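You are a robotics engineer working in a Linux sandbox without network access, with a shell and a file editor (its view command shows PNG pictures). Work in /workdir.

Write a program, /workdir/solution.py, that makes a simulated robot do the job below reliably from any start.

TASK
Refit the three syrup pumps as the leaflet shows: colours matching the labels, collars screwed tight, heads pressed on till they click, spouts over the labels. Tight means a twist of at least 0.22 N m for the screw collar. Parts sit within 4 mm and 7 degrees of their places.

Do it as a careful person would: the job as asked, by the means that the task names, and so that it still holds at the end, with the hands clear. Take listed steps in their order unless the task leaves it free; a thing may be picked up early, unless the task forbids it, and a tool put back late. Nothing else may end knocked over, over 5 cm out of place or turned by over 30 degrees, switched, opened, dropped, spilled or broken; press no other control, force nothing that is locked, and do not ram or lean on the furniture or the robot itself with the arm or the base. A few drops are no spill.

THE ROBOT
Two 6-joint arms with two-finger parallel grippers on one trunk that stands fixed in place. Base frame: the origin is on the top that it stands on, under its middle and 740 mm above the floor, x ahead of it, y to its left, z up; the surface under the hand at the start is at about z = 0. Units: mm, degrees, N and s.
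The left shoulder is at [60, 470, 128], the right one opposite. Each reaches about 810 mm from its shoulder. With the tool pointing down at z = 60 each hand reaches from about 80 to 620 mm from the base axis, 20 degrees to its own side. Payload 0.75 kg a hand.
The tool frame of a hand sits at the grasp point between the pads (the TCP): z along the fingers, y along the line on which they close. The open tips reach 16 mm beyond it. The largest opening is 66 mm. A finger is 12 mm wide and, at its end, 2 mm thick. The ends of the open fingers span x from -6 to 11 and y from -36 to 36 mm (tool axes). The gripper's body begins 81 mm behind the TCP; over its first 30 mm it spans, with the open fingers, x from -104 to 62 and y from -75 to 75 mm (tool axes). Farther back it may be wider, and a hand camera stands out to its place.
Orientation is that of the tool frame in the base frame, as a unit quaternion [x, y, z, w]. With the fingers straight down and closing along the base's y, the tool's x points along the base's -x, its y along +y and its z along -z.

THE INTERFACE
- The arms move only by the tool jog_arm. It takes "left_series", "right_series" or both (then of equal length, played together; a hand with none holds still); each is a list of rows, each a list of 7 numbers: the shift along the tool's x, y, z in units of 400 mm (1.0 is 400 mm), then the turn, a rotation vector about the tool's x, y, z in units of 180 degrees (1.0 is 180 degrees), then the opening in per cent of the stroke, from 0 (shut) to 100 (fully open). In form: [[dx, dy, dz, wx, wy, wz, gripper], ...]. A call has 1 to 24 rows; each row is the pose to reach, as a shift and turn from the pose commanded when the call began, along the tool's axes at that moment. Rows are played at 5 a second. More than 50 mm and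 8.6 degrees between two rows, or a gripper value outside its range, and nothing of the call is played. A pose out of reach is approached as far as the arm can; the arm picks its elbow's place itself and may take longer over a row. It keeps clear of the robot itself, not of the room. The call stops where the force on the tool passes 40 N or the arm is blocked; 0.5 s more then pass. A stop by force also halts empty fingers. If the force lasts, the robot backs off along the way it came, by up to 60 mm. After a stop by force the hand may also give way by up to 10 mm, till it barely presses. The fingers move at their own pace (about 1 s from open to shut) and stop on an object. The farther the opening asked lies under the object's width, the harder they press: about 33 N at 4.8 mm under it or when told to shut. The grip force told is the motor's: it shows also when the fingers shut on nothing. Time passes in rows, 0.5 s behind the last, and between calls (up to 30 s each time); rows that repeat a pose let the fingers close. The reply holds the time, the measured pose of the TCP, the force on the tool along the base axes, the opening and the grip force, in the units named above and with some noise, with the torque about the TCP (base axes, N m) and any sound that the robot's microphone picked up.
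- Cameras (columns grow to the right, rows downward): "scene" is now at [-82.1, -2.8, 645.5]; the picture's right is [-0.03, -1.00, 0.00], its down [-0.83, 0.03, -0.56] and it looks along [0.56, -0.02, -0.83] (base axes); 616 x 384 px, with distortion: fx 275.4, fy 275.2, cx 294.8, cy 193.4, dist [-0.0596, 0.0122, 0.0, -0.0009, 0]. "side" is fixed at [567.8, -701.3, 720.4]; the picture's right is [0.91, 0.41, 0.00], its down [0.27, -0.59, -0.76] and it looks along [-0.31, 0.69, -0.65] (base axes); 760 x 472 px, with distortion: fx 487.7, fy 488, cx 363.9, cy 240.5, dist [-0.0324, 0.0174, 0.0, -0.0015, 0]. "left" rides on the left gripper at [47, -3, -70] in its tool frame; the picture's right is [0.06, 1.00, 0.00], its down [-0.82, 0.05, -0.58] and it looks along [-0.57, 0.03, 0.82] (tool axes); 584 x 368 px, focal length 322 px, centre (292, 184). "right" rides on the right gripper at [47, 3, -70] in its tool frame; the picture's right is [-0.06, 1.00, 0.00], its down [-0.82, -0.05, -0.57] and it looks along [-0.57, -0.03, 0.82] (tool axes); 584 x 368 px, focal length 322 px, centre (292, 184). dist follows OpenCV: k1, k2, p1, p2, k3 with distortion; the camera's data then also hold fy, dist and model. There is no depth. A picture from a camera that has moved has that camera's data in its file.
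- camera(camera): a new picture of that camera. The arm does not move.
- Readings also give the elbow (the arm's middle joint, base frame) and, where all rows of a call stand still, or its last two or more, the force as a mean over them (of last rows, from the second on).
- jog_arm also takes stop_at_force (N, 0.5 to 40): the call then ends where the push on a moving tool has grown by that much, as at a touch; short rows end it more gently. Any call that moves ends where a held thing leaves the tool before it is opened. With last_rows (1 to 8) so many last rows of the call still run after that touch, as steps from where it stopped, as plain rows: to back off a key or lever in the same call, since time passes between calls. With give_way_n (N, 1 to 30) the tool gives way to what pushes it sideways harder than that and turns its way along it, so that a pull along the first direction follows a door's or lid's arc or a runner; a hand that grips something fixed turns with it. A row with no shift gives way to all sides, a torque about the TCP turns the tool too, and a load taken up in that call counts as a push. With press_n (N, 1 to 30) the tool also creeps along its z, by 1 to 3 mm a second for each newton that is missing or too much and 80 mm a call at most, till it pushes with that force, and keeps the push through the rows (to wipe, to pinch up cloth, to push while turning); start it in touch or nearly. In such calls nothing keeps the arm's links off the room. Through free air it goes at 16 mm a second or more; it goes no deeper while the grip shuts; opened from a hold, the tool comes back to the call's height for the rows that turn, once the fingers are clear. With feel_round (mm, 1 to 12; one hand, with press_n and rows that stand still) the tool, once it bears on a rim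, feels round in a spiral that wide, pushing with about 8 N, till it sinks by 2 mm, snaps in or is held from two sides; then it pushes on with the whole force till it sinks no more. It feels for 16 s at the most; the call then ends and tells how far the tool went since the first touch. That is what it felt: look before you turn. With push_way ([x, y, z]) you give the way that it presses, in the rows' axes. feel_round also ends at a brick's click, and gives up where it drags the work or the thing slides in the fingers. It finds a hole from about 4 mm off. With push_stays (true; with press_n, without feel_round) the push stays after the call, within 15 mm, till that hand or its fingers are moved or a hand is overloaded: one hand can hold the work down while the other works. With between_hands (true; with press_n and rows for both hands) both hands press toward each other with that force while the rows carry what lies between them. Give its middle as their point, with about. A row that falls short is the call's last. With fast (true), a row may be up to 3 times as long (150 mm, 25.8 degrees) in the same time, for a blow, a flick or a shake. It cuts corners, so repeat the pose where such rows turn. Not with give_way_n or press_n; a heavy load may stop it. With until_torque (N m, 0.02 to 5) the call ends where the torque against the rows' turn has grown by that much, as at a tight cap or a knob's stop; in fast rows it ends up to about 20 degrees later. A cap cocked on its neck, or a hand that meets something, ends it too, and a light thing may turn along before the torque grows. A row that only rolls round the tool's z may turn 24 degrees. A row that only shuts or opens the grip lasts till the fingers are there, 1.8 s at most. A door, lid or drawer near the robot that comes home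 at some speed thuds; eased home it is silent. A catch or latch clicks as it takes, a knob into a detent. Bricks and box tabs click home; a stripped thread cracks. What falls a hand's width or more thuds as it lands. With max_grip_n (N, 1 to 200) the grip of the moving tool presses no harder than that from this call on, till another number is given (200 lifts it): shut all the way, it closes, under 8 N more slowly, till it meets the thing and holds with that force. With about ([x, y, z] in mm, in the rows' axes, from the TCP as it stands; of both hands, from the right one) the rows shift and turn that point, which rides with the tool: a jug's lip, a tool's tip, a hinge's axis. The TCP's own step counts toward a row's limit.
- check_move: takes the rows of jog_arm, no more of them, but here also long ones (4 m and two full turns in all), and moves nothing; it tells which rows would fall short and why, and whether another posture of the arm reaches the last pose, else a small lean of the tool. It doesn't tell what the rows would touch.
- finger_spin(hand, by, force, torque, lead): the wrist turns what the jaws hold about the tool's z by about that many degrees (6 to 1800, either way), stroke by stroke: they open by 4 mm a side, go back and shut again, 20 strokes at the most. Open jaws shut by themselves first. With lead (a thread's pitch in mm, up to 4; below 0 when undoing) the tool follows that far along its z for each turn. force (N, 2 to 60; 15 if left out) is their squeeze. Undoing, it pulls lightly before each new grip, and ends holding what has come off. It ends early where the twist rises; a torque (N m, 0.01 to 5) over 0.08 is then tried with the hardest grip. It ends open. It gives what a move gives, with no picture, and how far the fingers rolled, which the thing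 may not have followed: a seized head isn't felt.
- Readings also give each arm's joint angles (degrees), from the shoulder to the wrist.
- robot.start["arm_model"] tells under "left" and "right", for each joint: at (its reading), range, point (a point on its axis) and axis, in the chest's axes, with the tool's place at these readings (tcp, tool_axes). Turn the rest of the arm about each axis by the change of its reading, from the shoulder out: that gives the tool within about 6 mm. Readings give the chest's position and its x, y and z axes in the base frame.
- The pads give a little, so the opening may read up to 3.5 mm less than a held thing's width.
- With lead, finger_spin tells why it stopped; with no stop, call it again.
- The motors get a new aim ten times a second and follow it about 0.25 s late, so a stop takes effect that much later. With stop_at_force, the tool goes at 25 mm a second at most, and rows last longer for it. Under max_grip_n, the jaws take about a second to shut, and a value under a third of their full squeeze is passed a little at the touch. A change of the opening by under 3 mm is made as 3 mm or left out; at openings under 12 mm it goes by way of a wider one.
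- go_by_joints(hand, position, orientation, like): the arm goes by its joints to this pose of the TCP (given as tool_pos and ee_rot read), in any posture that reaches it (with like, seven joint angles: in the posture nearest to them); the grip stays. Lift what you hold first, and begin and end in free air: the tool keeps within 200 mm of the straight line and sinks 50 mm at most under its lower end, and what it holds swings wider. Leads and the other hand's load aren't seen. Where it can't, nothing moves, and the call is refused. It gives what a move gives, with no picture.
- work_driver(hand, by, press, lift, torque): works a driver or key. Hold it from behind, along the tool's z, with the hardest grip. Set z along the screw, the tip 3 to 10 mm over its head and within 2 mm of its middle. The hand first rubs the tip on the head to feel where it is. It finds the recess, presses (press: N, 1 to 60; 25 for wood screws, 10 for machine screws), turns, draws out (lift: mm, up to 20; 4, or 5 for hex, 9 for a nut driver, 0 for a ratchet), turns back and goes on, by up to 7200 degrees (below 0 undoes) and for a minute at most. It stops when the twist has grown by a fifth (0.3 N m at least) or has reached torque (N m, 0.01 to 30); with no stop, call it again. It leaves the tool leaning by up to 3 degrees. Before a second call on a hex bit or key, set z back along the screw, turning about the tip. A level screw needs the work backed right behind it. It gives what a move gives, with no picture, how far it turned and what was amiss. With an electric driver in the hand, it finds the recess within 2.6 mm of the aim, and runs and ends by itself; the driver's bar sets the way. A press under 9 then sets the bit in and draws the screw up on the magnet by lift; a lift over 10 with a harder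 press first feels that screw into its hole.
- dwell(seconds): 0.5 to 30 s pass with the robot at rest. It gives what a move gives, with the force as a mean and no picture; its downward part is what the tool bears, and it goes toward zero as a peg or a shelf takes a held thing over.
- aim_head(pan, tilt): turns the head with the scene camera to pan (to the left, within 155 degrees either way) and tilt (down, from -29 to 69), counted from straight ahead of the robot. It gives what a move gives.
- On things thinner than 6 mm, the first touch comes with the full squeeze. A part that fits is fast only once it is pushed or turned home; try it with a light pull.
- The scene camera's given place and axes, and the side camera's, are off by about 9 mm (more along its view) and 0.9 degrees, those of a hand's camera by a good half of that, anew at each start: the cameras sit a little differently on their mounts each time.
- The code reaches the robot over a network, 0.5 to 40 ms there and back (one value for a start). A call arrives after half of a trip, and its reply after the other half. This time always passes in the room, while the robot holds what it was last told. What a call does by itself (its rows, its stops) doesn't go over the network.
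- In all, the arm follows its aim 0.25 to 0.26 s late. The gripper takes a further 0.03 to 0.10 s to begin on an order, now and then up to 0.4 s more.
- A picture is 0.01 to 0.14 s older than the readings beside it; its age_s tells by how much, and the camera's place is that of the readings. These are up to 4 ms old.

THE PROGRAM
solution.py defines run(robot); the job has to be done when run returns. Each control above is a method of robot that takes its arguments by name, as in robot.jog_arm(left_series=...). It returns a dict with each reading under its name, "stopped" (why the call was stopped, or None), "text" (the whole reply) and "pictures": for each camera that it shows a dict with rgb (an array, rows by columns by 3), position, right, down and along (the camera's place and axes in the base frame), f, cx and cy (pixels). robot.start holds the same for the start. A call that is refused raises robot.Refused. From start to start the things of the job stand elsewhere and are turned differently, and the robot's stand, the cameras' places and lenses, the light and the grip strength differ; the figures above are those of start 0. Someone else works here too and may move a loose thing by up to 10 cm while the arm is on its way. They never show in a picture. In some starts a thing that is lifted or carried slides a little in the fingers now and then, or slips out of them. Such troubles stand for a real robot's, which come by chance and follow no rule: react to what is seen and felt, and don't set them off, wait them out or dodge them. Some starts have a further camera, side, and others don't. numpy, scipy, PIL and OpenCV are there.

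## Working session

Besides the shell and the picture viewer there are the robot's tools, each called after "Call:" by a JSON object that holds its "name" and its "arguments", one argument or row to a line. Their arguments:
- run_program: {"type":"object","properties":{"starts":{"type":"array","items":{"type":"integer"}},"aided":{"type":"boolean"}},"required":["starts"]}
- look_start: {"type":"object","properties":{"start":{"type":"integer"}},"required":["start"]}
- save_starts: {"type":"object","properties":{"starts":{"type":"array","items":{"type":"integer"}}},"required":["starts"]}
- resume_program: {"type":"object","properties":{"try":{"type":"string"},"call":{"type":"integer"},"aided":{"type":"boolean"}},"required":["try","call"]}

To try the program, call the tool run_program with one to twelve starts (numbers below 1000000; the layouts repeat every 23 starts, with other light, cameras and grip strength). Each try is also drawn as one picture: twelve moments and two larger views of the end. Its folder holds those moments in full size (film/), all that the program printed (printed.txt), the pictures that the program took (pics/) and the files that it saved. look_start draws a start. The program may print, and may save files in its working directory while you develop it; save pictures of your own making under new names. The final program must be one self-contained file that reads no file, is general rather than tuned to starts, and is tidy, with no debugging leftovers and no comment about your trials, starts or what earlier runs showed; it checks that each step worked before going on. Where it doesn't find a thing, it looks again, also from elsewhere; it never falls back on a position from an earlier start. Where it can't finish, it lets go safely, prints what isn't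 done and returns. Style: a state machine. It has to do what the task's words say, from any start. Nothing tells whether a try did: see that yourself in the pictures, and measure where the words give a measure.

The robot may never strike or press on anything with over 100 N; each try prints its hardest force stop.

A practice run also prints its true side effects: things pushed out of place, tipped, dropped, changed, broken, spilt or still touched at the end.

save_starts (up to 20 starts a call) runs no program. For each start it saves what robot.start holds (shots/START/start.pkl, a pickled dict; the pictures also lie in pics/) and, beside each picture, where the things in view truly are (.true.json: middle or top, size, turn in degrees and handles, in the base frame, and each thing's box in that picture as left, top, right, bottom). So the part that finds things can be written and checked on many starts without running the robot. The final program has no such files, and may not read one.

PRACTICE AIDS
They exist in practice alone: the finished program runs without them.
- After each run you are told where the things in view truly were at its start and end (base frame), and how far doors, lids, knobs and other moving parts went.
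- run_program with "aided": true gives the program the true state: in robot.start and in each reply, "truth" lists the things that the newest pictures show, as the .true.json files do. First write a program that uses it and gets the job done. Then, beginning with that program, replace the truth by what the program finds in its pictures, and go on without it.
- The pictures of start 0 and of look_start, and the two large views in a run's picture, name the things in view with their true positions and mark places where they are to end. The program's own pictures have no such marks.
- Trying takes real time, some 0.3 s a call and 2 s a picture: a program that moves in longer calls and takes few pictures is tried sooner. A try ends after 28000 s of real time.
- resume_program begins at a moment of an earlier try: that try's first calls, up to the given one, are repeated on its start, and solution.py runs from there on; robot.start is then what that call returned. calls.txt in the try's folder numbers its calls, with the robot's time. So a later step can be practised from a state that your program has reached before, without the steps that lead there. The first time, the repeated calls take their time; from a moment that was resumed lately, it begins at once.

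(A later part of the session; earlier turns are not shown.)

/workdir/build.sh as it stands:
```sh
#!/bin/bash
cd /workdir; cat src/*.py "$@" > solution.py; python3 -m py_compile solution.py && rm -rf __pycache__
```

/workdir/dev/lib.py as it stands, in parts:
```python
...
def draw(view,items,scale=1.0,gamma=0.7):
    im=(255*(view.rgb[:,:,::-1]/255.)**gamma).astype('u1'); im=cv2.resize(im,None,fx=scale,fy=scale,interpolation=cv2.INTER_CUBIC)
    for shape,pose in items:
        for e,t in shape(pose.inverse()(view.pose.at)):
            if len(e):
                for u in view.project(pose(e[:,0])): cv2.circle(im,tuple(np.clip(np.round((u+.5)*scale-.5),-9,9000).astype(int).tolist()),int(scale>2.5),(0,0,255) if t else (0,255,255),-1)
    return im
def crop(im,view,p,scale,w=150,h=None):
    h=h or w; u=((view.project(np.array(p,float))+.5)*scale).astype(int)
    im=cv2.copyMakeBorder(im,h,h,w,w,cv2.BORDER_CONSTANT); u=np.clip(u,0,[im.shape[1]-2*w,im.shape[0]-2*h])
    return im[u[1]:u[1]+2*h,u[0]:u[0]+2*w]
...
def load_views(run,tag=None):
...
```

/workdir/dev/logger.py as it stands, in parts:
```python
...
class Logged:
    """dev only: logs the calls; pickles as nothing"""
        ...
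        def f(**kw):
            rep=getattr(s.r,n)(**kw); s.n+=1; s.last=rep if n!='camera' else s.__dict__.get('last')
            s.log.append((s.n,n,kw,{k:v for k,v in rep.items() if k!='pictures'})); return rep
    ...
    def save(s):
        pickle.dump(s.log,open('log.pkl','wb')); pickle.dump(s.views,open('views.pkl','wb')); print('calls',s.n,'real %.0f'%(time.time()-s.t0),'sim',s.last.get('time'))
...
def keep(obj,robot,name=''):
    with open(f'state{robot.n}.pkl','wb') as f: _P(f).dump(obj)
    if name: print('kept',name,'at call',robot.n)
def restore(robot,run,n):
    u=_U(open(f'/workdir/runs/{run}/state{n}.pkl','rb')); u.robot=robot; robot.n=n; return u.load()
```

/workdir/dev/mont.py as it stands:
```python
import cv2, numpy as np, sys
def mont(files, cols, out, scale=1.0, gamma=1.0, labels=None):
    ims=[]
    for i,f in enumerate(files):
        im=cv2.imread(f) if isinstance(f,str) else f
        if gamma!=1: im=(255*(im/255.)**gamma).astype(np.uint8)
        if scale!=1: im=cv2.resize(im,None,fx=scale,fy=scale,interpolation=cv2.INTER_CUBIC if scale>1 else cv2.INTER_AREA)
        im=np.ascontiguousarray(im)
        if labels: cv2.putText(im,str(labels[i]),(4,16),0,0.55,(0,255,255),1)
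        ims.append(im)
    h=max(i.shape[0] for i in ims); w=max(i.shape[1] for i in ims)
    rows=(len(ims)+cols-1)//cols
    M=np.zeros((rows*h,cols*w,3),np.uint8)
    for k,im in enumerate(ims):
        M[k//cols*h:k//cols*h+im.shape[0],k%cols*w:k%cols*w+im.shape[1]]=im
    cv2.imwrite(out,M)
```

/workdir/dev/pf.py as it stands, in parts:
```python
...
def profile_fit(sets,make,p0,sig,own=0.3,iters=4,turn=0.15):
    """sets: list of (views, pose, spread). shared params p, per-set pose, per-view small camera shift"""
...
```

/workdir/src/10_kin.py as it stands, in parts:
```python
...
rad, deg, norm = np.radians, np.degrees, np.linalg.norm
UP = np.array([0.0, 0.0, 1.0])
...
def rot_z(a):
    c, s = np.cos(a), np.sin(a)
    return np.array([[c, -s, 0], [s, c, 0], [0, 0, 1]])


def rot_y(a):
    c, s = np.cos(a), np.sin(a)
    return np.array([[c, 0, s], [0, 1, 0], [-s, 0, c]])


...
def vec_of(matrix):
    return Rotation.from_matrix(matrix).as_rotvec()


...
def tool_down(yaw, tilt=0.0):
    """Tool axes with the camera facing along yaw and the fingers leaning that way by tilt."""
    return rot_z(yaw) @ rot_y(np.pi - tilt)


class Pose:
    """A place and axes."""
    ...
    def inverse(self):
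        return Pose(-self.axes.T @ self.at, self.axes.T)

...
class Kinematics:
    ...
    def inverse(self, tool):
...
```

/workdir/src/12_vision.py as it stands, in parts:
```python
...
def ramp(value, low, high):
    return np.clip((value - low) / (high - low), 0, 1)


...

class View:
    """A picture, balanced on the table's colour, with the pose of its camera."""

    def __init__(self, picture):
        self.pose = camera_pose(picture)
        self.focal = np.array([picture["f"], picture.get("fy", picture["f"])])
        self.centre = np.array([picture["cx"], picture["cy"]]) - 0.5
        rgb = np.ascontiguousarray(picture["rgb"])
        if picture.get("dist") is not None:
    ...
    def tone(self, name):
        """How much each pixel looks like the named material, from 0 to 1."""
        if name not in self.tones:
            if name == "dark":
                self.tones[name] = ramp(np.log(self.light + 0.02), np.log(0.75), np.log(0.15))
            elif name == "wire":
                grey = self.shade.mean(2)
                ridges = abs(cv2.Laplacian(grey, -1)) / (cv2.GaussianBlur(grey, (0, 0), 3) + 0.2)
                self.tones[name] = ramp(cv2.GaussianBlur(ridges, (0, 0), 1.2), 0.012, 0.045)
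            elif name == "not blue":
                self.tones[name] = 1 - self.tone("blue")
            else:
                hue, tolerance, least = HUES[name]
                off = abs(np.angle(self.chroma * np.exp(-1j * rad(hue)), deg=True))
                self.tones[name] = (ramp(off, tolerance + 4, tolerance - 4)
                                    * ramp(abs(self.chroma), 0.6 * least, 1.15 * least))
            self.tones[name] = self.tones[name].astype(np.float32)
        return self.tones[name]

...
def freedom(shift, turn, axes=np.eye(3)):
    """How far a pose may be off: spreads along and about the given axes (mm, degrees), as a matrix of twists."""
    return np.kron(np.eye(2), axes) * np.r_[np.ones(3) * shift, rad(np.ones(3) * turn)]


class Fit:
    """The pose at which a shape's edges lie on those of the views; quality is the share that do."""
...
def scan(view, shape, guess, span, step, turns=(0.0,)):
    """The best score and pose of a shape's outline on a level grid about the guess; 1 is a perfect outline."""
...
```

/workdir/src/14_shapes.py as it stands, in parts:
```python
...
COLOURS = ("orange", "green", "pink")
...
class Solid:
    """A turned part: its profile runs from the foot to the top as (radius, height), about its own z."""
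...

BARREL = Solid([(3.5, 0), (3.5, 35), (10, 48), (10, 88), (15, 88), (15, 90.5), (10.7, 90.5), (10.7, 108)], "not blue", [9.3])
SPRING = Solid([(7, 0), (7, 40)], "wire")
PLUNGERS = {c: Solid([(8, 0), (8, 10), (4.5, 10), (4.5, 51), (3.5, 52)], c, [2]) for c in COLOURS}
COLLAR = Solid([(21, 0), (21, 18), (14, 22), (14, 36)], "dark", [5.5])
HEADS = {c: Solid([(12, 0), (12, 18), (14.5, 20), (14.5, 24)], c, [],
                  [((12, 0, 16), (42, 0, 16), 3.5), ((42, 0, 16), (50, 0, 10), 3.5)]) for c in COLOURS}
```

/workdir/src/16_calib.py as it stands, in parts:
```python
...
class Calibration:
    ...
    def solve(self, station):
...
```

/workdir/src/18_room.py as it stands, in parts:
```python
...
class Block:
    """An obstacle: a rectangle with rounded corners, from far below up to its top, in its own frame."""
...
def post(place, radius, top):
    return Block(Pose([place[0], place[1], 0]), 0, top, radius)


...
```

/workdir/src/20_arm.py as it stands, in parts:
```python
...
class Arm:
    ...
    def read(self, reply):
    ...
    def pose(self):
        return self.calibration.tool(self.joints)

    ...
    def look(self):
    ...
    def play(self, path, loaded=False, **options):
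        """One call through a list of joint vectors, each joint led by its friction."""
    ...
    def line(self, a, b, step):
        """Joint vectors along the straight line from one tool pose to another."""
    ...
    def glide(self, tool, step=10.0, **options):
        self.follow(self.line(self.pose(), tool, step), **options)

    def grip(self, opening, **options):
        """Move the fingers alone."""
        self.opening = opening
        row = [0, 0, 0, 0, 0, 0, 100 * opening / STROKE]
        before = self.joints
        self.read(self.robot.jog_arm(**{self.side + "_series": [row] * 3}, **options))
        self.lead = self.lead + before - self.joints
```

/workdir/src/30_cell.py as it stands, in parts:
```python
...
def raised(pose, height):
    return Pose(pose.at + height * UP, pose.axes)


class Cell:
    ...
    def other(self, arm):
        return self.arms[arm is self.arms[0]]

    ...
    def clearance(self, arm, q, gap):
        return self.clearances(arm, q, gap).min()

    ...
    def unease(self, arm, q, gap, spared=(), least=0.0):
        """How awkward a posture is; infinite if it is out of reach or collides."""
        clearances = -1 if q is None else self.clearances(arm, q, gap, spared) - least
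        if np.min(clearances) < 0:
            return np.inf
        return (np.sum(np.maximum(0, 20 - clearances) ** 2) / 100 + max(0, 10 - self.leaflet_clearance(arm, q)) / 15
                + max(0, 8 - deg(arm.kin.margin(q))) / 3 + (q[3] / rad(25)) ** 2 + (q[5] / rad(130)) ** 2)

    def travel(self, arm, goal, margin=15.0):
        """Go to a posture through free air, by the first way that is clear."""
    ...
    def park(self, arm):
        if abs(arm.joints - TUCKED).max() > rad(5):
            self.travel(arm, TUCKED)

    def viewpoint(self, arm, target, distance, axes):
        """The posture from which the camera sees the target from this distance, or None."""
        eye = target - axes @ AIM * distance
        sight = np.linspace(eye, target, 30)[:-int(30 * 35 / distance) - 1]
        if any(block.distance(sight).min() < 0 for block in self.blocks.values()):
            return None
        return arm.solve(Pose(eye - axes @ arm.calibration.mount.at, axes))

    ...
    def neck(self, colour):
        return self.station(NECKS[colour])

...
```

View /workdir/dev/m1.png

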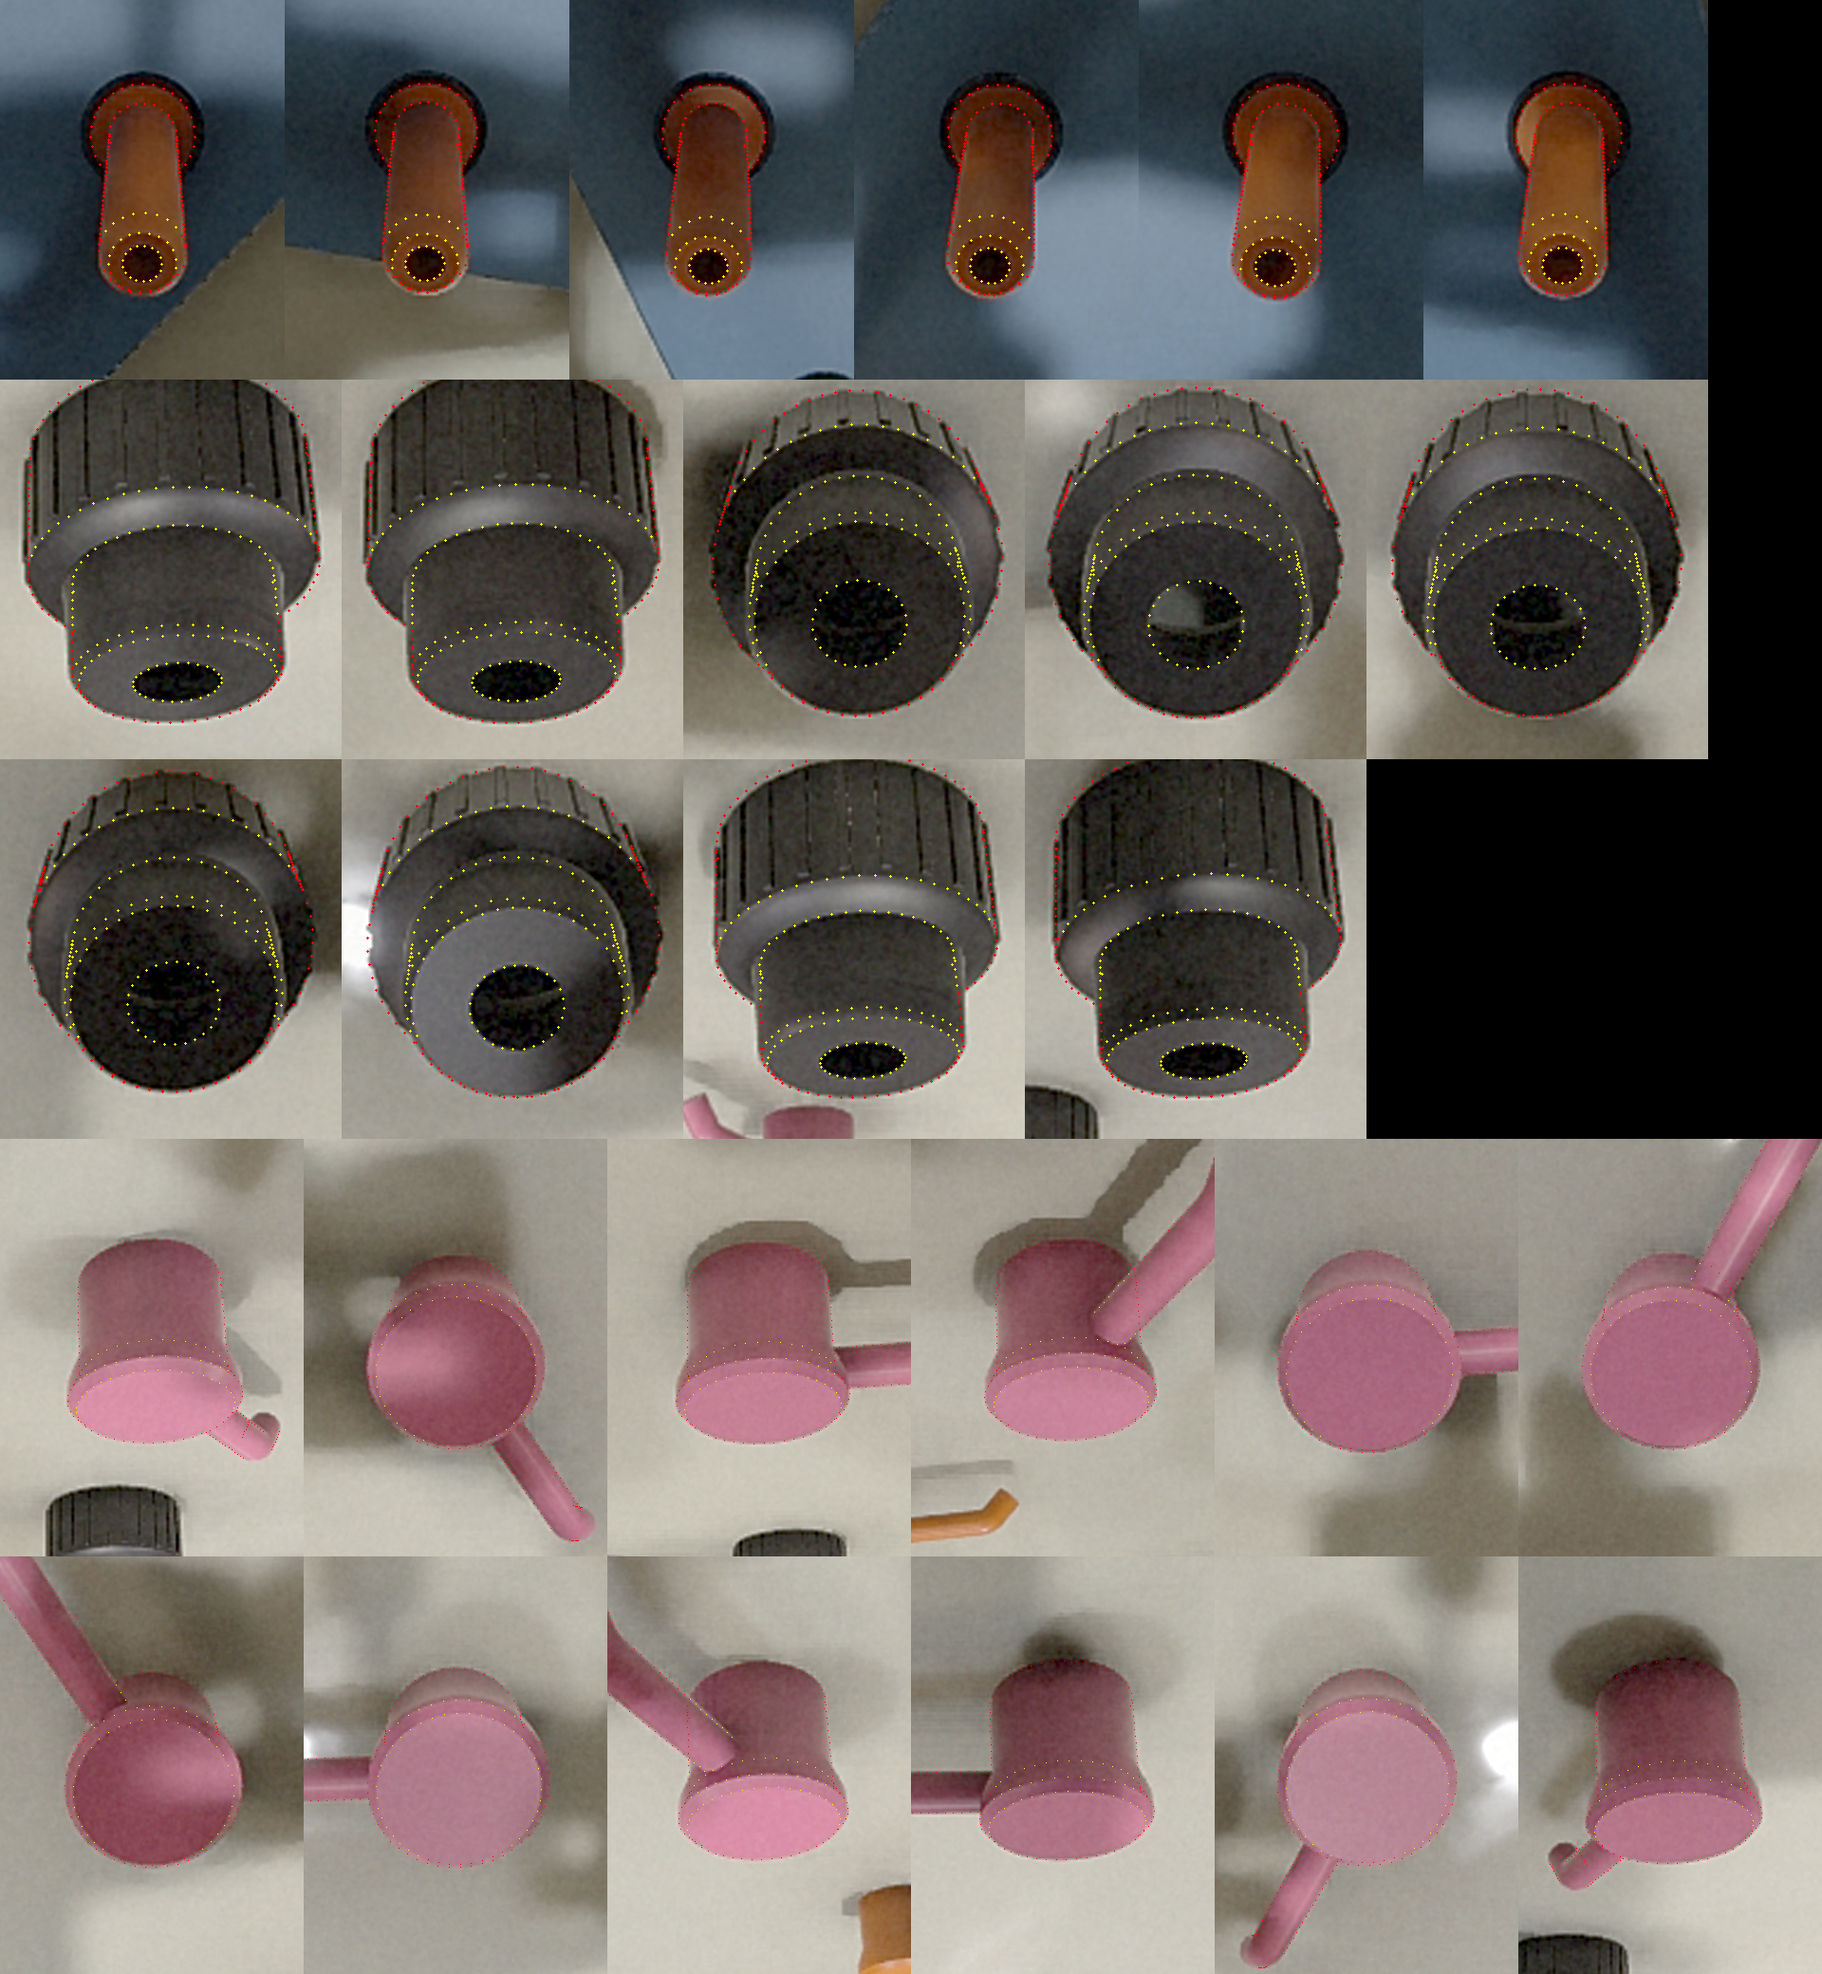

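```bash
cd /workdir; python3 - <<'E'
s=open('src/14_shapes.py').read()
a=s.index('BARREL = Solid')
s=s[:a]+'''BARREL = Solid([(3.5, 0), (3.5, 35), (10, 48), (10, 88), (15, 88), (15, 90.5), (10.7, 90.5), (10.7, 108)], "not blue", [9.3])
SPRING = Solid([(7, 0), (7, 40)], "wire")
PLUNGERS = {c: Solid([(8, 0), (8, 9.3), (5.1, 9.3), (5.1, 49.4), (3.95, 52)], c, [2.3]) for c in COLOURS}
COLLAR = Solid([(20.6, 0), (20.6, 19.5), (15, 20.5), (13.6, 36)], "dark", [6])
HEADS = {c: Solid([(12.5, 0), (12.5, 18.4), (14.45, 22.4), (13, 24)], c, [],
                  [((12, 0, 16.5), (41.7, 0, 15.5), 3.4), ((41.7, 0, 15.5), (48.5, 0, 9), 3.4)]) for c in COLOURS}
'''
open('src/14_shapes.py','w').write(s)
s=open('src/12_vision.py').read()
s=s.replace('''ramp(cv2.GaussianBlur(ridges, (0, 0), 1.2), 0.012, 0.045)''','''cv2.erode(ramp(cv2.GaussianBlur(ridges, (0, 0), 1.2), 0.012, 0.045), DISC)''')
s=s.replace('class View:','DISC = cv2.getStructuringElement(cv2.MORPH_ELLIPSE, (5, 5))\n\n\nclass View:').replace('0.24)}\n\n\nDISC','0.24)}\nDISC')
open('src/12_vision.py','w').write(s)
E
cat > dev/x.py <<'E'
PAD=np.array([3.2,0,11.0])
def setup(robot):
    c=restore(robot,'010_start0',64); c.blocks['table']=Block(Pose(),5000,0)
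    c.blocks['stand']=Block(Pose([424,305,0],rot_z(rad(-59))),np.array([95,22]),100)
    c.blocks['board']=Block(Pose([96,171,0],rot_z(rad(-97))),np.array([90,55]),13)
    return c
def hold_pose(point,axes): return Pose(np.array(point)-axes@PAD,axes)
def best_axes(c,a,point,tilt,gap,spared=(),lift=40,yaws=range(-180,180,10)):
    def cost(y):
        g=hold_pose(point,tool_down(rad(y),rad(tilt)))
        return sum(c.unease(a,a.solve(p),gap,spared) for p in(g,raised(g,lift),g*Pose([0,0,-40])))
    y=min(yaws,key=cost); print('  yaw',y,'cost %.1f'%cost(y)); return tool_down(rad(y),rad(tilt))
def err(a,g,pt=PAD):
    p=a.pose(); return np.r_[p(pt)-g(pt),deg(vec_of(p.axes@g.axes.T))]
def pick(c,a,shape,pose,h,width,tilt,lift,yaws=range(-180,180,10),force=200):
    axes=best_axes(c,a,pose([0,0,h]),tilt,width+18,lift=lift,yaws=yaws); a.opening=width+18
    c.travel(a,a.solve(hold_pose(pose([0,0,h]),axes)*Pose([0,0,-40])))
    v=a.look('find'); s,pose=scan(v,shape,pose,12,1.5); f=Fit([v],shape,pose,freedom((3,3,1.5),(0,0,5)),(4,3,2)); print('  found %.2f %.2f'%(s,f.quality),f.pose.at); pose=f.pose
    a.glide(hold_pose(pose([0,0,h]),axes)*Pose([0,0,-15]))
    v2=a.look('near'); f=Fit([v,v2],shape,pose,freedom((3,3,1.5),(0,0,5)),(4,3,2)); print('  near %.2f'%f.quality,f.pose.at); pose=f.pose
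    g=hold_pose(pose([0,0,h]),axes); a.glide(g,4); print('  at grasp',err(a,g),a.force)
    a.grip(0,max_grip_n=force); print('  gripped',err(a,g),a.force,a.gap,a.reply[a.side+'_grip_force'])
    held=a.pose().inverse()*pose; a.look('gripped')
    a.glide(raised(g,lift),8); print('  lifted',err(a,raised(g,lift)),a.force,a.gap); a.look('lifted')
    return held,g
def show(c,a,held,tag,P=(235,0,215),h=20,tilt=15):
    b=c.other(a); sg=1 if a.side=='left' else -1
    t=Pose(np.array(P,float),tool_down(rad(-60*sg),rad(tilt))); t=Pose(t.at-t.axes@held([0,0,h]),t.axes)
    c.travel(a,a.solve(t)); a.look('own '+tag)
    for y,tl in((60,70),(100,55)):
        q=c.viewpoint(b,np.array(P,float),170,tool_down(rad(y*sg),rad(tl)))
        if q is not None and c.clearance(b,q,66)>5: c.travel(b,q); b.look('side '+tag)
        else: print('no view',y,q is None)
    c.park(b)
def put_back(c,a,g,lift,width):
    c.travel(a,a.solve(raised(g,lift))); a.glide(g,5); print('  back',err(a,g),a.force); a.grip(width+14); a.glide(g*Pose([0,0,-50]))
E
cat > dev/t4.py <<'E'
def run(robot):
    robot=Logged(robot)
    try:
        c=setup(robot); L,R=c.arms
        for a,tag,sh,P,yaw,h,w,lift,hs in((L,'spring',SPRING,(126,167,13),0,32,14,40,15),(L,'plunger',PLUNGERS['orange'],(64,173,5),0,43,10,30,15),(L,'barrel',BARREL,(424,305,12),0,99.5,21,115,70),(R,'collar',COLLAR,(187,-302,0),0,29,29,30,10),(R,'head',HEADS['pink'],(303,-320,0),-151,14,25,30,10)):
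            print(tag); held,g=pick(c,a,sh,Pose(P,rot_z(rad(yaw))),h,w,0,lift,yaws=(29,-151) if tag=='head' else range(-180,180,10))
            show(c,a,held,tag,h=hs,P=(235,0,215+(tag=='barrel')*20)); print('  gap',a.gap)
            put_back(c,a,g,lift,w); c.park(a)
    except Exception: traceback.print_exc()
    finally: robot.save()
E
./build.sh dev/logger.py dev/x.py dev/t4.py
```

```text
(no output)
```

Call:
{"name": "resume_program", "arguments": {
  "try": "010_start0",
  "call": 64
}}

```text
start 0: the program ran to its end; ended at 302 s after 111 calls; force stops 0; side effects: none; picture: runs/011_start0/film.png
truly, at the start (base frame, mm): pump barrel middle [393.0, 357.0, 66.0], turned -59.0 degrees; pump spring middle [133.0, 227.0, 33.0], turned -97.0 degrees; orange plunger middle [66.0, 175.0, 31.0], turned -97.0 degrees; pump barrel middle [424.0, 305.0, 66.0], turned -59.0 degrees; pump spring middle [126.0, 167.0, 33.0], turned -97.0 degrees; green plunger middle [59.0, 115.0, 31.0], turned -97.0 degrees; pump barrel middle [454.0, 253.0, 66.0], turned -59.0 degrees; pump spring middle [119.0, 108.0, 33.0], turned -97.0 degrees; pink plunger middle [73.0, 234.0, 31.0], turned -97.0 degrees; screw collar middle [218.0, -183.0, 18.0], turned 90.0 degrees; orange pump head middle [386.0, -273.0, 12.0], turned -115.0 degrees; screw collar middle [187.0, -302.0, 18.0], turned 107.0 degrees; green pump head middle [351.0, -123.0, 12.0], turned -85.0 degrees; screw collar middle [199.0, -422.0, 18.0], turned 125.0 degrees; pink pump head middle [287.0, -328.0, 12.0], turned -61.0 degrees; drying stand middle [424.0, 305.0, 50.0], turned -59.0 degrees
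truly, at the end (base frame, mm): pump barrel middle [390.0, 356.0, 66.0], turned -58.0 degrees; pump spring middle [133.0, 228.0, 33.0], turned -97.0 degrees; orange plunger middle [66.0, 176.0, 31.0], turned -98.0 degrees; pump barrel middle [420.0, 305.0, 66.0], turned -60.0 degrees; pump spring middle [126.0, 168.0, 33.0], turned -97.0 degrees; green plunger middle [59.0, 116.0, 31.0], turned -97.0 degrees; pump barrel middle [451.0, 253.0, 66.0], turned -60.0 degrees; pump spring middle [119.0, 109.0, 33.0], turned -97.0 degrees; pink plunger middle [74.0, 236.0, 31.0], turned -97.0 degrees; screw collar middle [218.0, -183.0, 18.0], turned 90.0 degrees; orange pump head middle [386.0, -273.0, 12.0], turned -115.0 degrees; screw collar middle [187.0, -301.0, 18.0], turned 105.0 degrees; green pump head middle [351.0, -123.0, 12.0], turned -85.0 degrees; screw collar middle [199.0, -422.0, 18.0], turned 125.0 degrees; pink pump head middle [286.0, -329.0, 12.0], turned -60.0 degrees; drying stand middle [421.0, 305.0, 50.0], turned -60.0 degrees
spring
  yaw -60 cost 0.2
  found 0.59 0.59 [122.82 168.9   15.04]
  near 0.61 [122.86 169.03  17.4 ]
  at grasp [-0.32  0.53 -1.94  0.15 -0.2  -0.45] [ 0.8 -1.1  1.4]
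  gripped [-0.36  0.22 -2.46  0.05 -0.21 -0.46] [ 1.5 -0.7  5.7] 13.4 33.1
  lifted [-1.08  1.37 -0.68  0.34 -0.04 -0.25] [ 0.7  0.5 -1.9] 13.4
  gap 13.4
  back [-0.04 -0.37 -2.21  0.35  0.27 -0.67] [-1.2  1.7  6.5]
plunger
  yaw -90 cost 0.1
  found 0.80 0.83 [ 64.4  173.85   6.78]
  near 0.83 [ 64.3  173.9    7.02]
  at grasp [ 0.16  0.77  0.17 -0.27 -0.13  0.18] [ 0.3 -0.3 -0.1]
  gripped [ 0.09  0.4  -0.31 -0.29 -0.12  0.18] [0.6 0.8 5.1] 8.8 33.0
  lifted [-0.36  2.88 -1.39  0.09 -0.03 -0.57] [ 0.4 -0.2 -1.6] 8.8
  gap 8.8
  back [-0.77  0.61 -0.16  0.24 -0.04  0.03] [0.5 1.7 8. ]
barrel
  yaw -20 cost 1.9
  found 0.46 0.55 [420.12 306.2   14.69]
  near 0.46 [419.97 306.43  15.46]
  at grasp [ 0.79 -1.22 -3.13  0.26  0.48 -0.05] [-0.8  0.2  0.4]
  gripped [ 0.48 -1.46 -3.61  0.11  0.56  0.05] [ 0.6 -0.4  4.9] 21.0 32.9
  lifted [ 0.7  -0.51 -5.7   0.23  0.32 -0.43] [-1.7  1.  -1.3] 20.8
  gap 20.8
  back [-0.52 -1.21 -0.07  0.03  0.15  0.13] [ 0.4 -1.8  0.2]
collar
  yaw 50 cost 0.0
  found 0.58 0.82 [ 188.65 -302.39   -1.09]
  near 0.79 [ 188.73 -302.33   -1.22]
  at grasp [ 0.03  0.17 -0.39 -0.23  0.02  0.59] [-0.7  0.6  0.8]
  gripped [-0.39 -0.36 -0.53 -0.25  0.2   0.85] [1.  1.4 5.4] 29.2 33.1
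  lifted [ 0.   -0.34  2.46  0.13 -0.14  0.01] [ 1.   0.2 -1.5] 29.2
  gap 29.2
  back [-0.27  0.51 -0.53 -0.29  0.5  -0.65] [-0.5  0.6  5.9]
head
  yaw 29 cost 1.2
  found 0.87 0.78 [ 303.69 -318.77    0.83]
  near 0.77 [ 303.81 -318.8     0.77]
  at grasp [ 0.48  0.45  1.02 -0.3   0.14  0.21] [ 0.5 -0.2  0.6]
  gripped [ 0.19  0.41  0.1  -0.15  0.02  0.12] [ 0.1 -0.5  6.8] 27.1 32.9
  lifted [-0.37 -0.06  0.85  0.13 -0.45  0.4 ] [-0.2 -0.6 -1.1] 27.1
  gap 27.1
  back [-0.1  -1.17  0.14  0.01  0.18 -0.18] [-0.5 -1.9  7.6]
calls 175 real 95 sim 302.1
```

```bash
cd /workdir/dev; python3 - <<'E'
from lib import *
V=load_views('011_start0')
S=[v for v in V if v.tag.startswith('side')]
mont([crop(draw(v,[],2,.6),v,[235,0,222],2,180,230) for v in S],5,'m1.png')
S=[v for v in V if v.tag.startswith('own') or v.tag=='lifted']
mont([draw(v,[],1.6,.6)[:420,280:660] for v in S],5,'m2.png')
E
```

```text
(no output)
```

View /workdir/dev/m1.png

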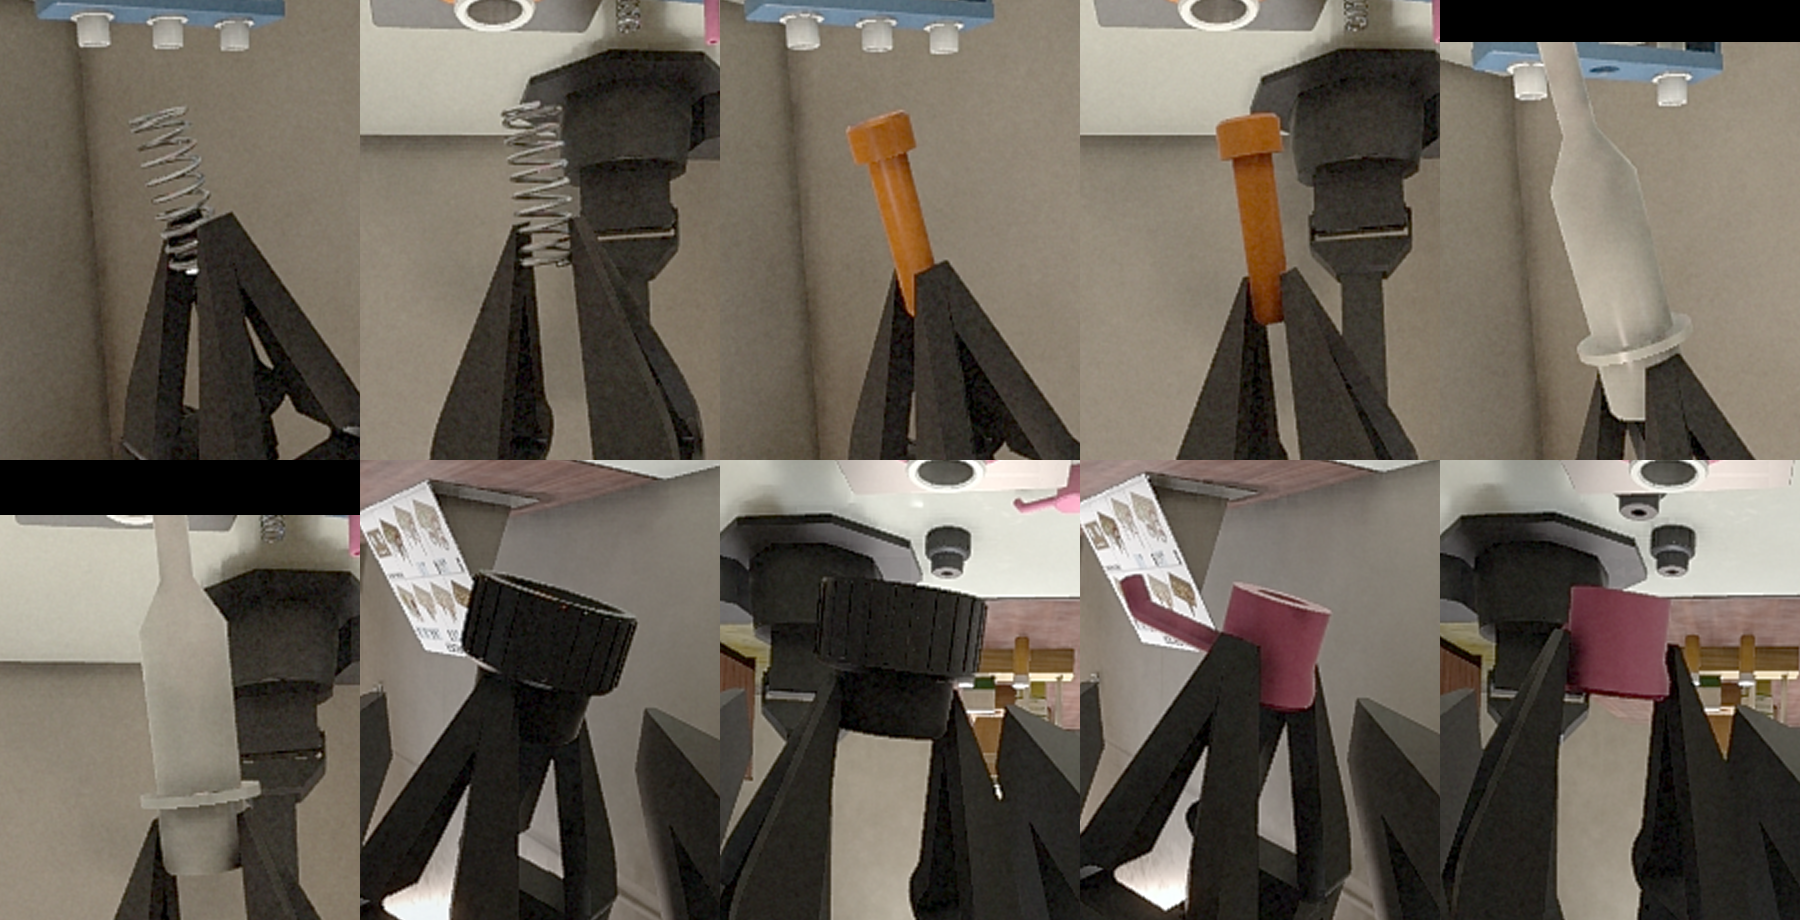

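View /workdir/dev/m2.png

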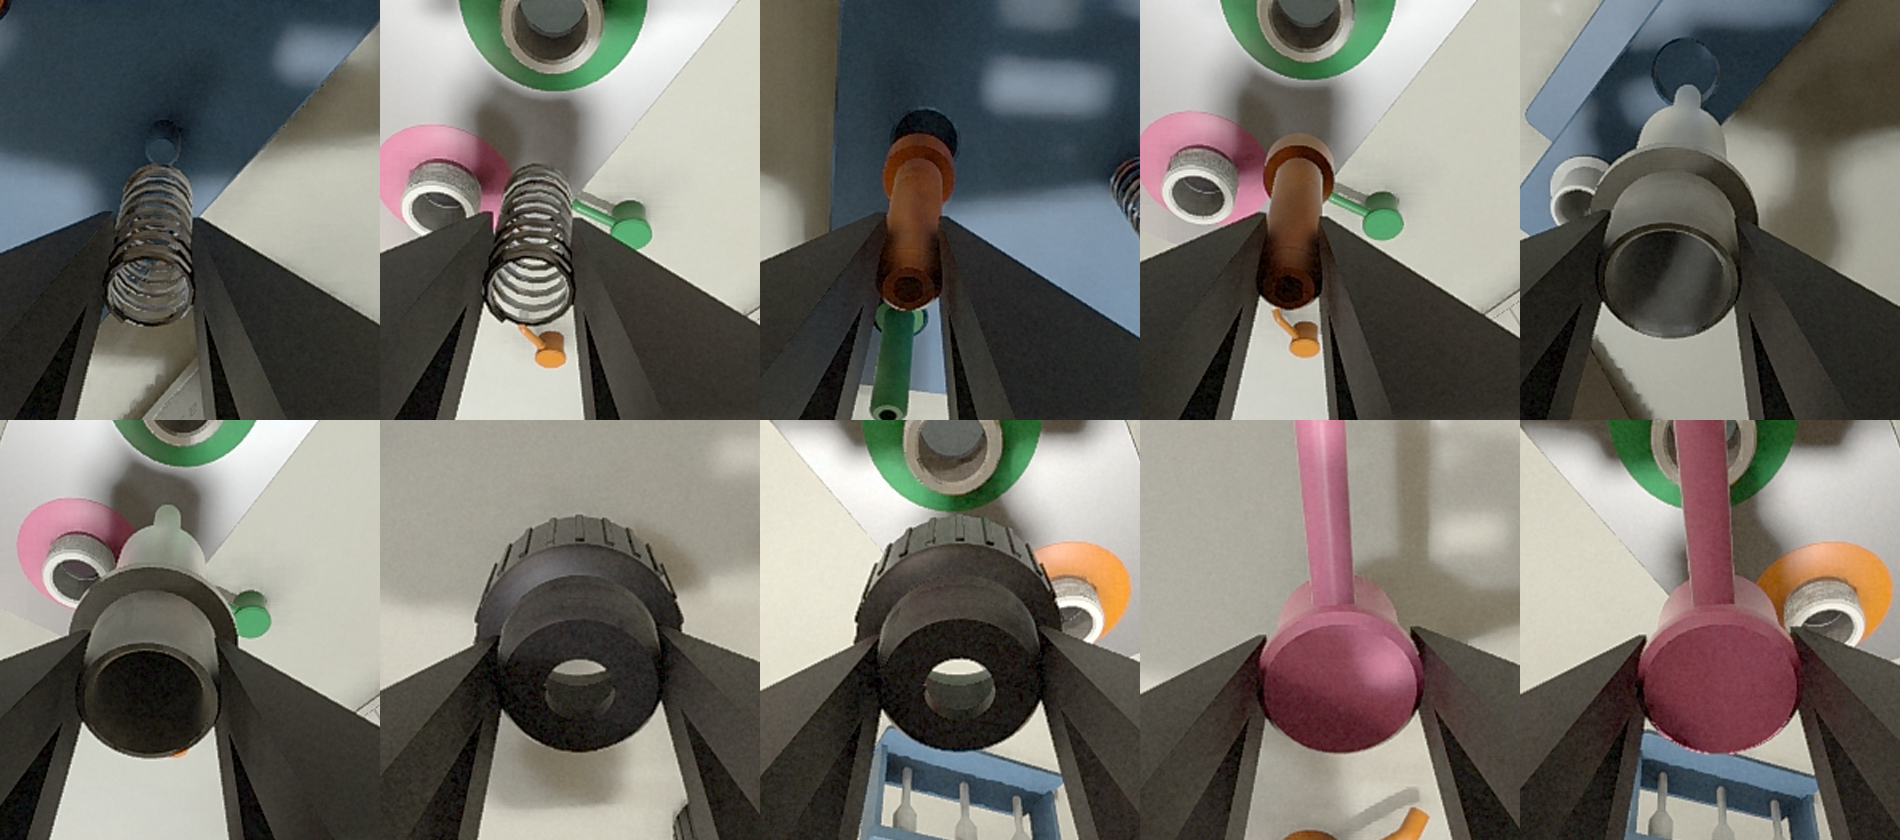

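```bash
cd /workdir/dev; python3 - <<'E'
from pf import *
V=load_views('011_start0'); T=lambda t:[v for v in V if v.tag==t]
def unmask(vs):
    for v in vs: v.clear[:]=1
    return vs
own=T('own barrel')[0]; pose=own.tool*Pose([3.2,0,11+99.5],rot_y(np.pi))
mk=lambda p:Solid([(p[0],0),(p[0],p[1]),(p[2],p[3]),(p[2],p[4]),(p[5],p[4]),(p[5],p[6]),(p[7],p[6]),(p[7],108)],None,[p[8],p[9]][:1])
p0=[3.5,35,10,48,88,15,90.5,10.7,9.6,8.6]
vs=unmask(T('side barrel'))+[own]
f=Fit(vs,mk(p0),pose,freedom(3,(2,2,0)),(5.9,5,4,3,2)); print(f.quality)
St=load_views('010_start0','stand')
mk2=lambda p:Solid([(p[5],p[4]),(p[5],p[6]),(p[7],p[6]),(p[7],108)],'not blue',[p[8]])
p,ps=profile_fit([(vs,f.pose,freedom(3,(2,2,0)))],mk,p0,[1,3,1,3,2,1,2,1,1,1],own=0.7,iters=6)
ims=[crop(draw(v,[(mk(p),Fit([v],mk(p),ps[0],freedom(.7,.1),(3,2)).pose)],3,.55),v,ps[0]([0,0,70]),3,200,400) for v in vs]
p2,ps2=profile_fit([(St+[T('find')[2],T('near')[2]],Pose([421,306,12]),freedom(3,(1,1,0)))],mk2,p,[1,3,1,3,2,1,2,1,1,1],iters=5)
own=T('own plunger')[0]; pose=own.tool*Pose([3.2,0,11+43],rot_y(np.pi)); vs=unmask(T('side plunger'))+[own]
mk=lambda p:Solid([(p[6],0),(p[0],p[7]),(p[0],p[1]),(p[2],p[1]),(p[2],p[3]),(p[4],52)],'orange',[p[5]])
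p,ps=profile_fit([(vs,pose,freedom(3,(2,2,0)))],mk,[8,9.3,5.1,49.4,3.95,2.3,7,1.2],[1,2,1,.2,.1,.1,1,1],own=0.7,iters=6)
ims+=[crop(draw(v,[(mk(p),Fit([v],mk(p),ps[0],freedom(.7,.1),(3,2)).pose)],4,.55),v,ps[0]([0,0,25]),4,130,400) for v in vs[:2]]
mont(ims,5,'m1.png')
E
```

```text
0.5227272727272727
p [ 3.94 35.34 10.68 48.41 88.18 15.27 90.7  11.2   9.86  8.6 ] 
sd [0.07 0.35 0.06 0.28 0.15 0.09 0.15 0.07 0.1  1.  ] quality 0.6710066312721382
  pose [241.76 -20.34 162.23] [ -7.68 -12.46 -59.82]
p [ 3.94 35.34 10.68 48.41 89.73 15.31 89.78 11.04  9.39  8.6 ] 
sd [1.   3.   1.   3.   0.11 0.03 0.1  0.03 0.04 1.  ] quality 0.7157701898018997
  pose [420.6  305.62  13.16] [-0.15  0.01 -0.  ]
p [ 7.61  8.91  5.05 49.37  3.95  2.34  6.52  0.73] 
sd [0.07 0.13 0.05 0.15 0.07 0.07 0.44 0.16] quality 0.6615540078217396
  pose [237.92  -3.93 194.63] [ -7.37 -13.18 -59.72]
```

View /workdir/dev/m1.png

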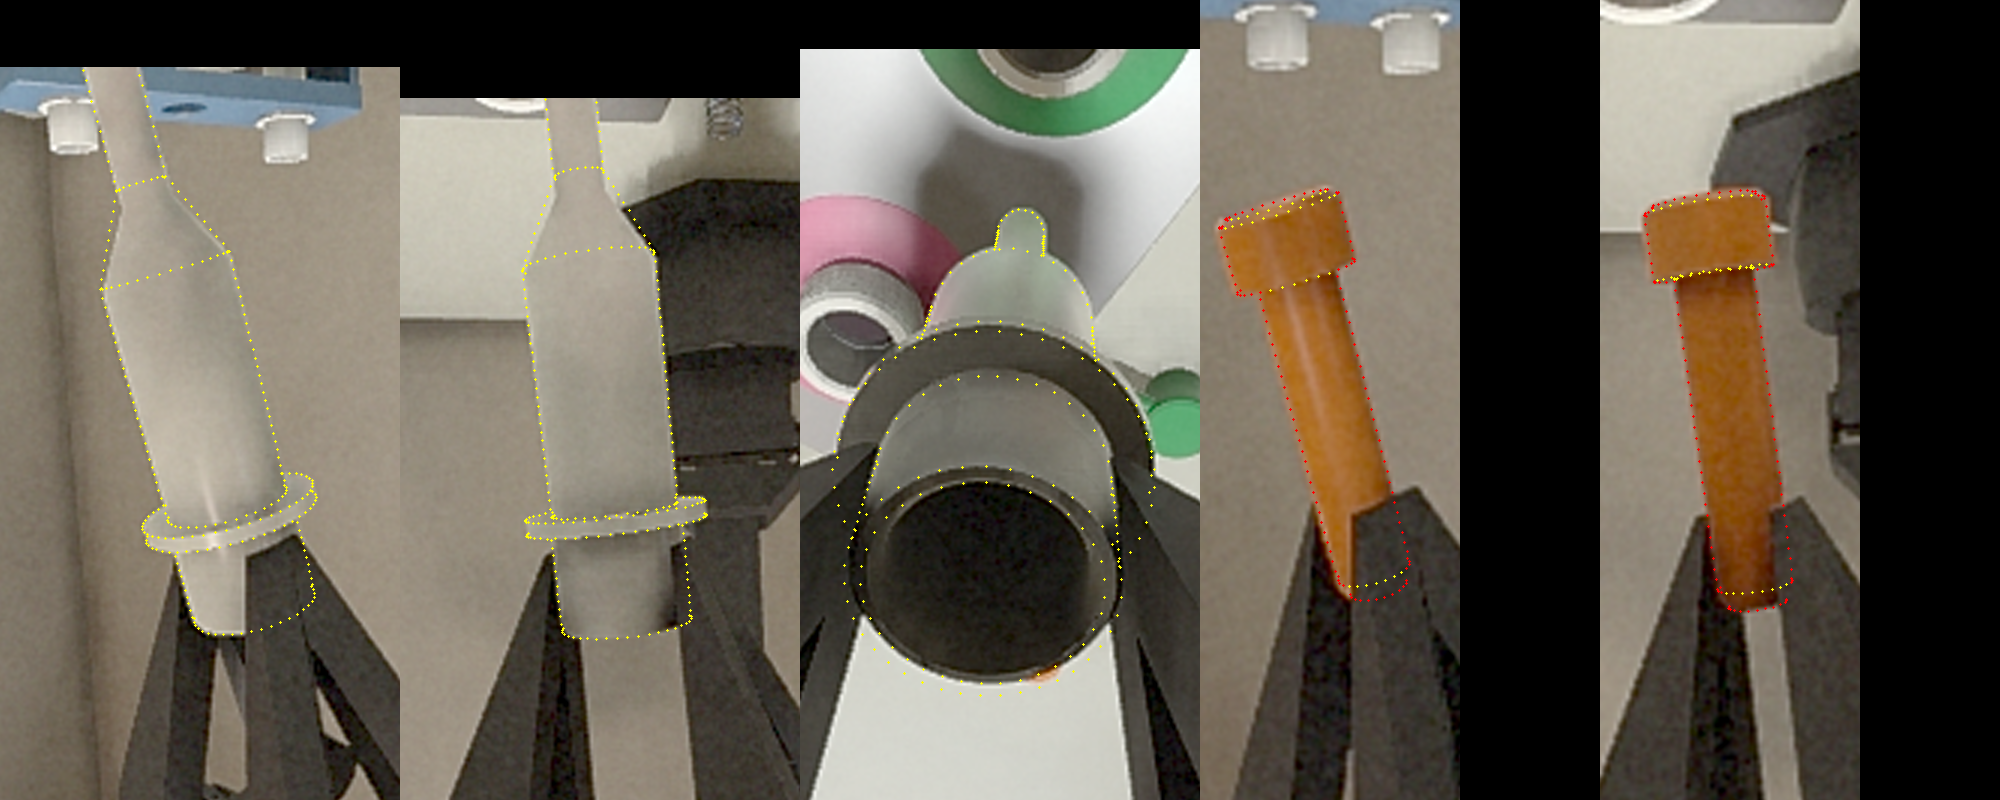

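```bash
cd /workdir; python3 - <<'E'
s=open('src/14_shapes.py').read()
s=s.replace('''[(3.5, 0), (3.5, 35), (10, 48), (10, 88), (15, 88), (15, 90.5), (10.7, 90.5), (10.7, 108)], "not blue", [9.3])''','''[(3.8, 0), (3.8, 38), (10.5, 48), (10.5, 88), (15.1, 88), (15.1, 90.4), (11, 90.4), (11, 108)],
               "not blue", [9.5])
BARREL_TOP = Solid([(15.1, 88.5), (15.1, 90.4), (11, 90.4), (11, 108)], "not blue", [9.5])''')
s=s.replace("[(8, 0), (8, 9.3), (5.1, 9.3), (5.1, 49.4), (3.95, 52)]","[(7.7, 0.6), (7.7, 9), (5.05, 9), (5.05, 49.4), (3.95, 52)]")
open('src/14_shapes.py','w').write(s)
E
cat >> dev/x.py <<'E'
def place(c,a,held,colour,tilt,foot_enter,foot_end,width,h,push=0,yaws=range(-180,180,10),release=True):
    N=c.neck(colour); held.at=held.at-[0,held([0,0,h])[1],0]
    def tool(axes,z): return Pose(N+z*UP-axes@held.at,axes)
    def cost(y): return sum(c.unease(a,a.solve(tool(tool_down(rad(y),rad(tilt)),z)),width+14,(colour,)) for z in(foot_enter+15,foot_end))
    y=min(yaws,key=cost); axes=tool_down(rad(y),rad(tilt)); print('  place yaw',y,'cost %.1f'%cost(y))
    c.travel(a,a.solve(tool(axes,foot_enter+15))); print('  hover',err(a,tool(axes,foot_enter+15),held.at)); a.look('hover')
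    a.glide(tool(axes,foot_enter+3),4); print('  mouth',err(a,tool(axes,foot_enter+3),held.at)); a.look('mouth')
    a.play(a.line(a.pose(),tool(axes,foot_end),4),stop_at_force=14); print('  in',err(a,tool(axes,foot_end),held.at),a.force,a.reply['stopped']); a.look('in')
    for k in range(push):
        a.play([a.solve(tool(axes,foot_end-4*(k+1)))]*4,loaded=True); print('  push',4*k+4,err(a,tool(axes,foot_end),held.at),a.force,a.gap)
    if push: a.play([a.solve(tool(axes,foot_end))]*3); print('  eased',err(a,tool(axes,foot_end),held.at),a.force)
    if release:
        a.grip(width+14); print('  open',err(a,tool(axes,foot_end),held.at),a.force)
        g=raised(tool(axes,foot_end),45); a.glide(g); print('  up',err(a,g)); a.look('after')
    return tool(axes,foot_end)
E
cat > dev/t5.py <<'E'
def run(robot):
    robot=Logged(robot)
    try:
        c=setup(robot); L,R=c.arms; TL=dict(orange=0,green=5,pink=25)
        for col,P in zip(COLOURS,((391,357,12),(421,305,12),(451,253,12))):
            print('barrel',col); held,g=pick(c,L,BARREL_TOP,Pose(P),100.5,21,TL[col],105)
            place(c,L,held,col,TL[col],118,30,21,100,push=3*(col=='orange')); c.blocks[col]=post(c.neck(col),17,138)
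        keep(c,robot,'barrels')
        for col,P in zip(COLOURS,((131,227,13),(124,167,13),(117,108,13))):
            print('spring',col); held,g=pick(c,L,SPRING,Pose(P),32,14,TL[col],30)
            place(c,L,held,col,TL[col],138,117,14,32)
        keep(c,robot,'springs')
        for col,P in zip(COLOURS,((64,174,5),(57,114,5),(71,233,5))):
            print('plunger',col); held,g=pick(c,L,PLUNGERS[col],Pose(P),43,10,TL[col],30)
            place(c,L,held,col,TL[col],138,124,10,43); c.blocks[col]=post(c.neck(col),17,178)
        c.park(L); keep(c,robot,'plungers')
        for col in COLOURS[1:]:
          for y,tl in((40,45),(90,45),(70,10)):
            q=c.viewpoint(R,c.neck(col)+150*UP,150,tool_down(rad(y),rad(tl)))
            if q is not None and c.clearance(R,q,66)>5: c.travel(R,q); R.look('side '+col)
        c.park(R)
    except Exception: traceback.print_exc()
    finally: robot.save()
E
./build.sh dev/logger.py dev/x.py dev/t5.py
```

```text
(no output)
```

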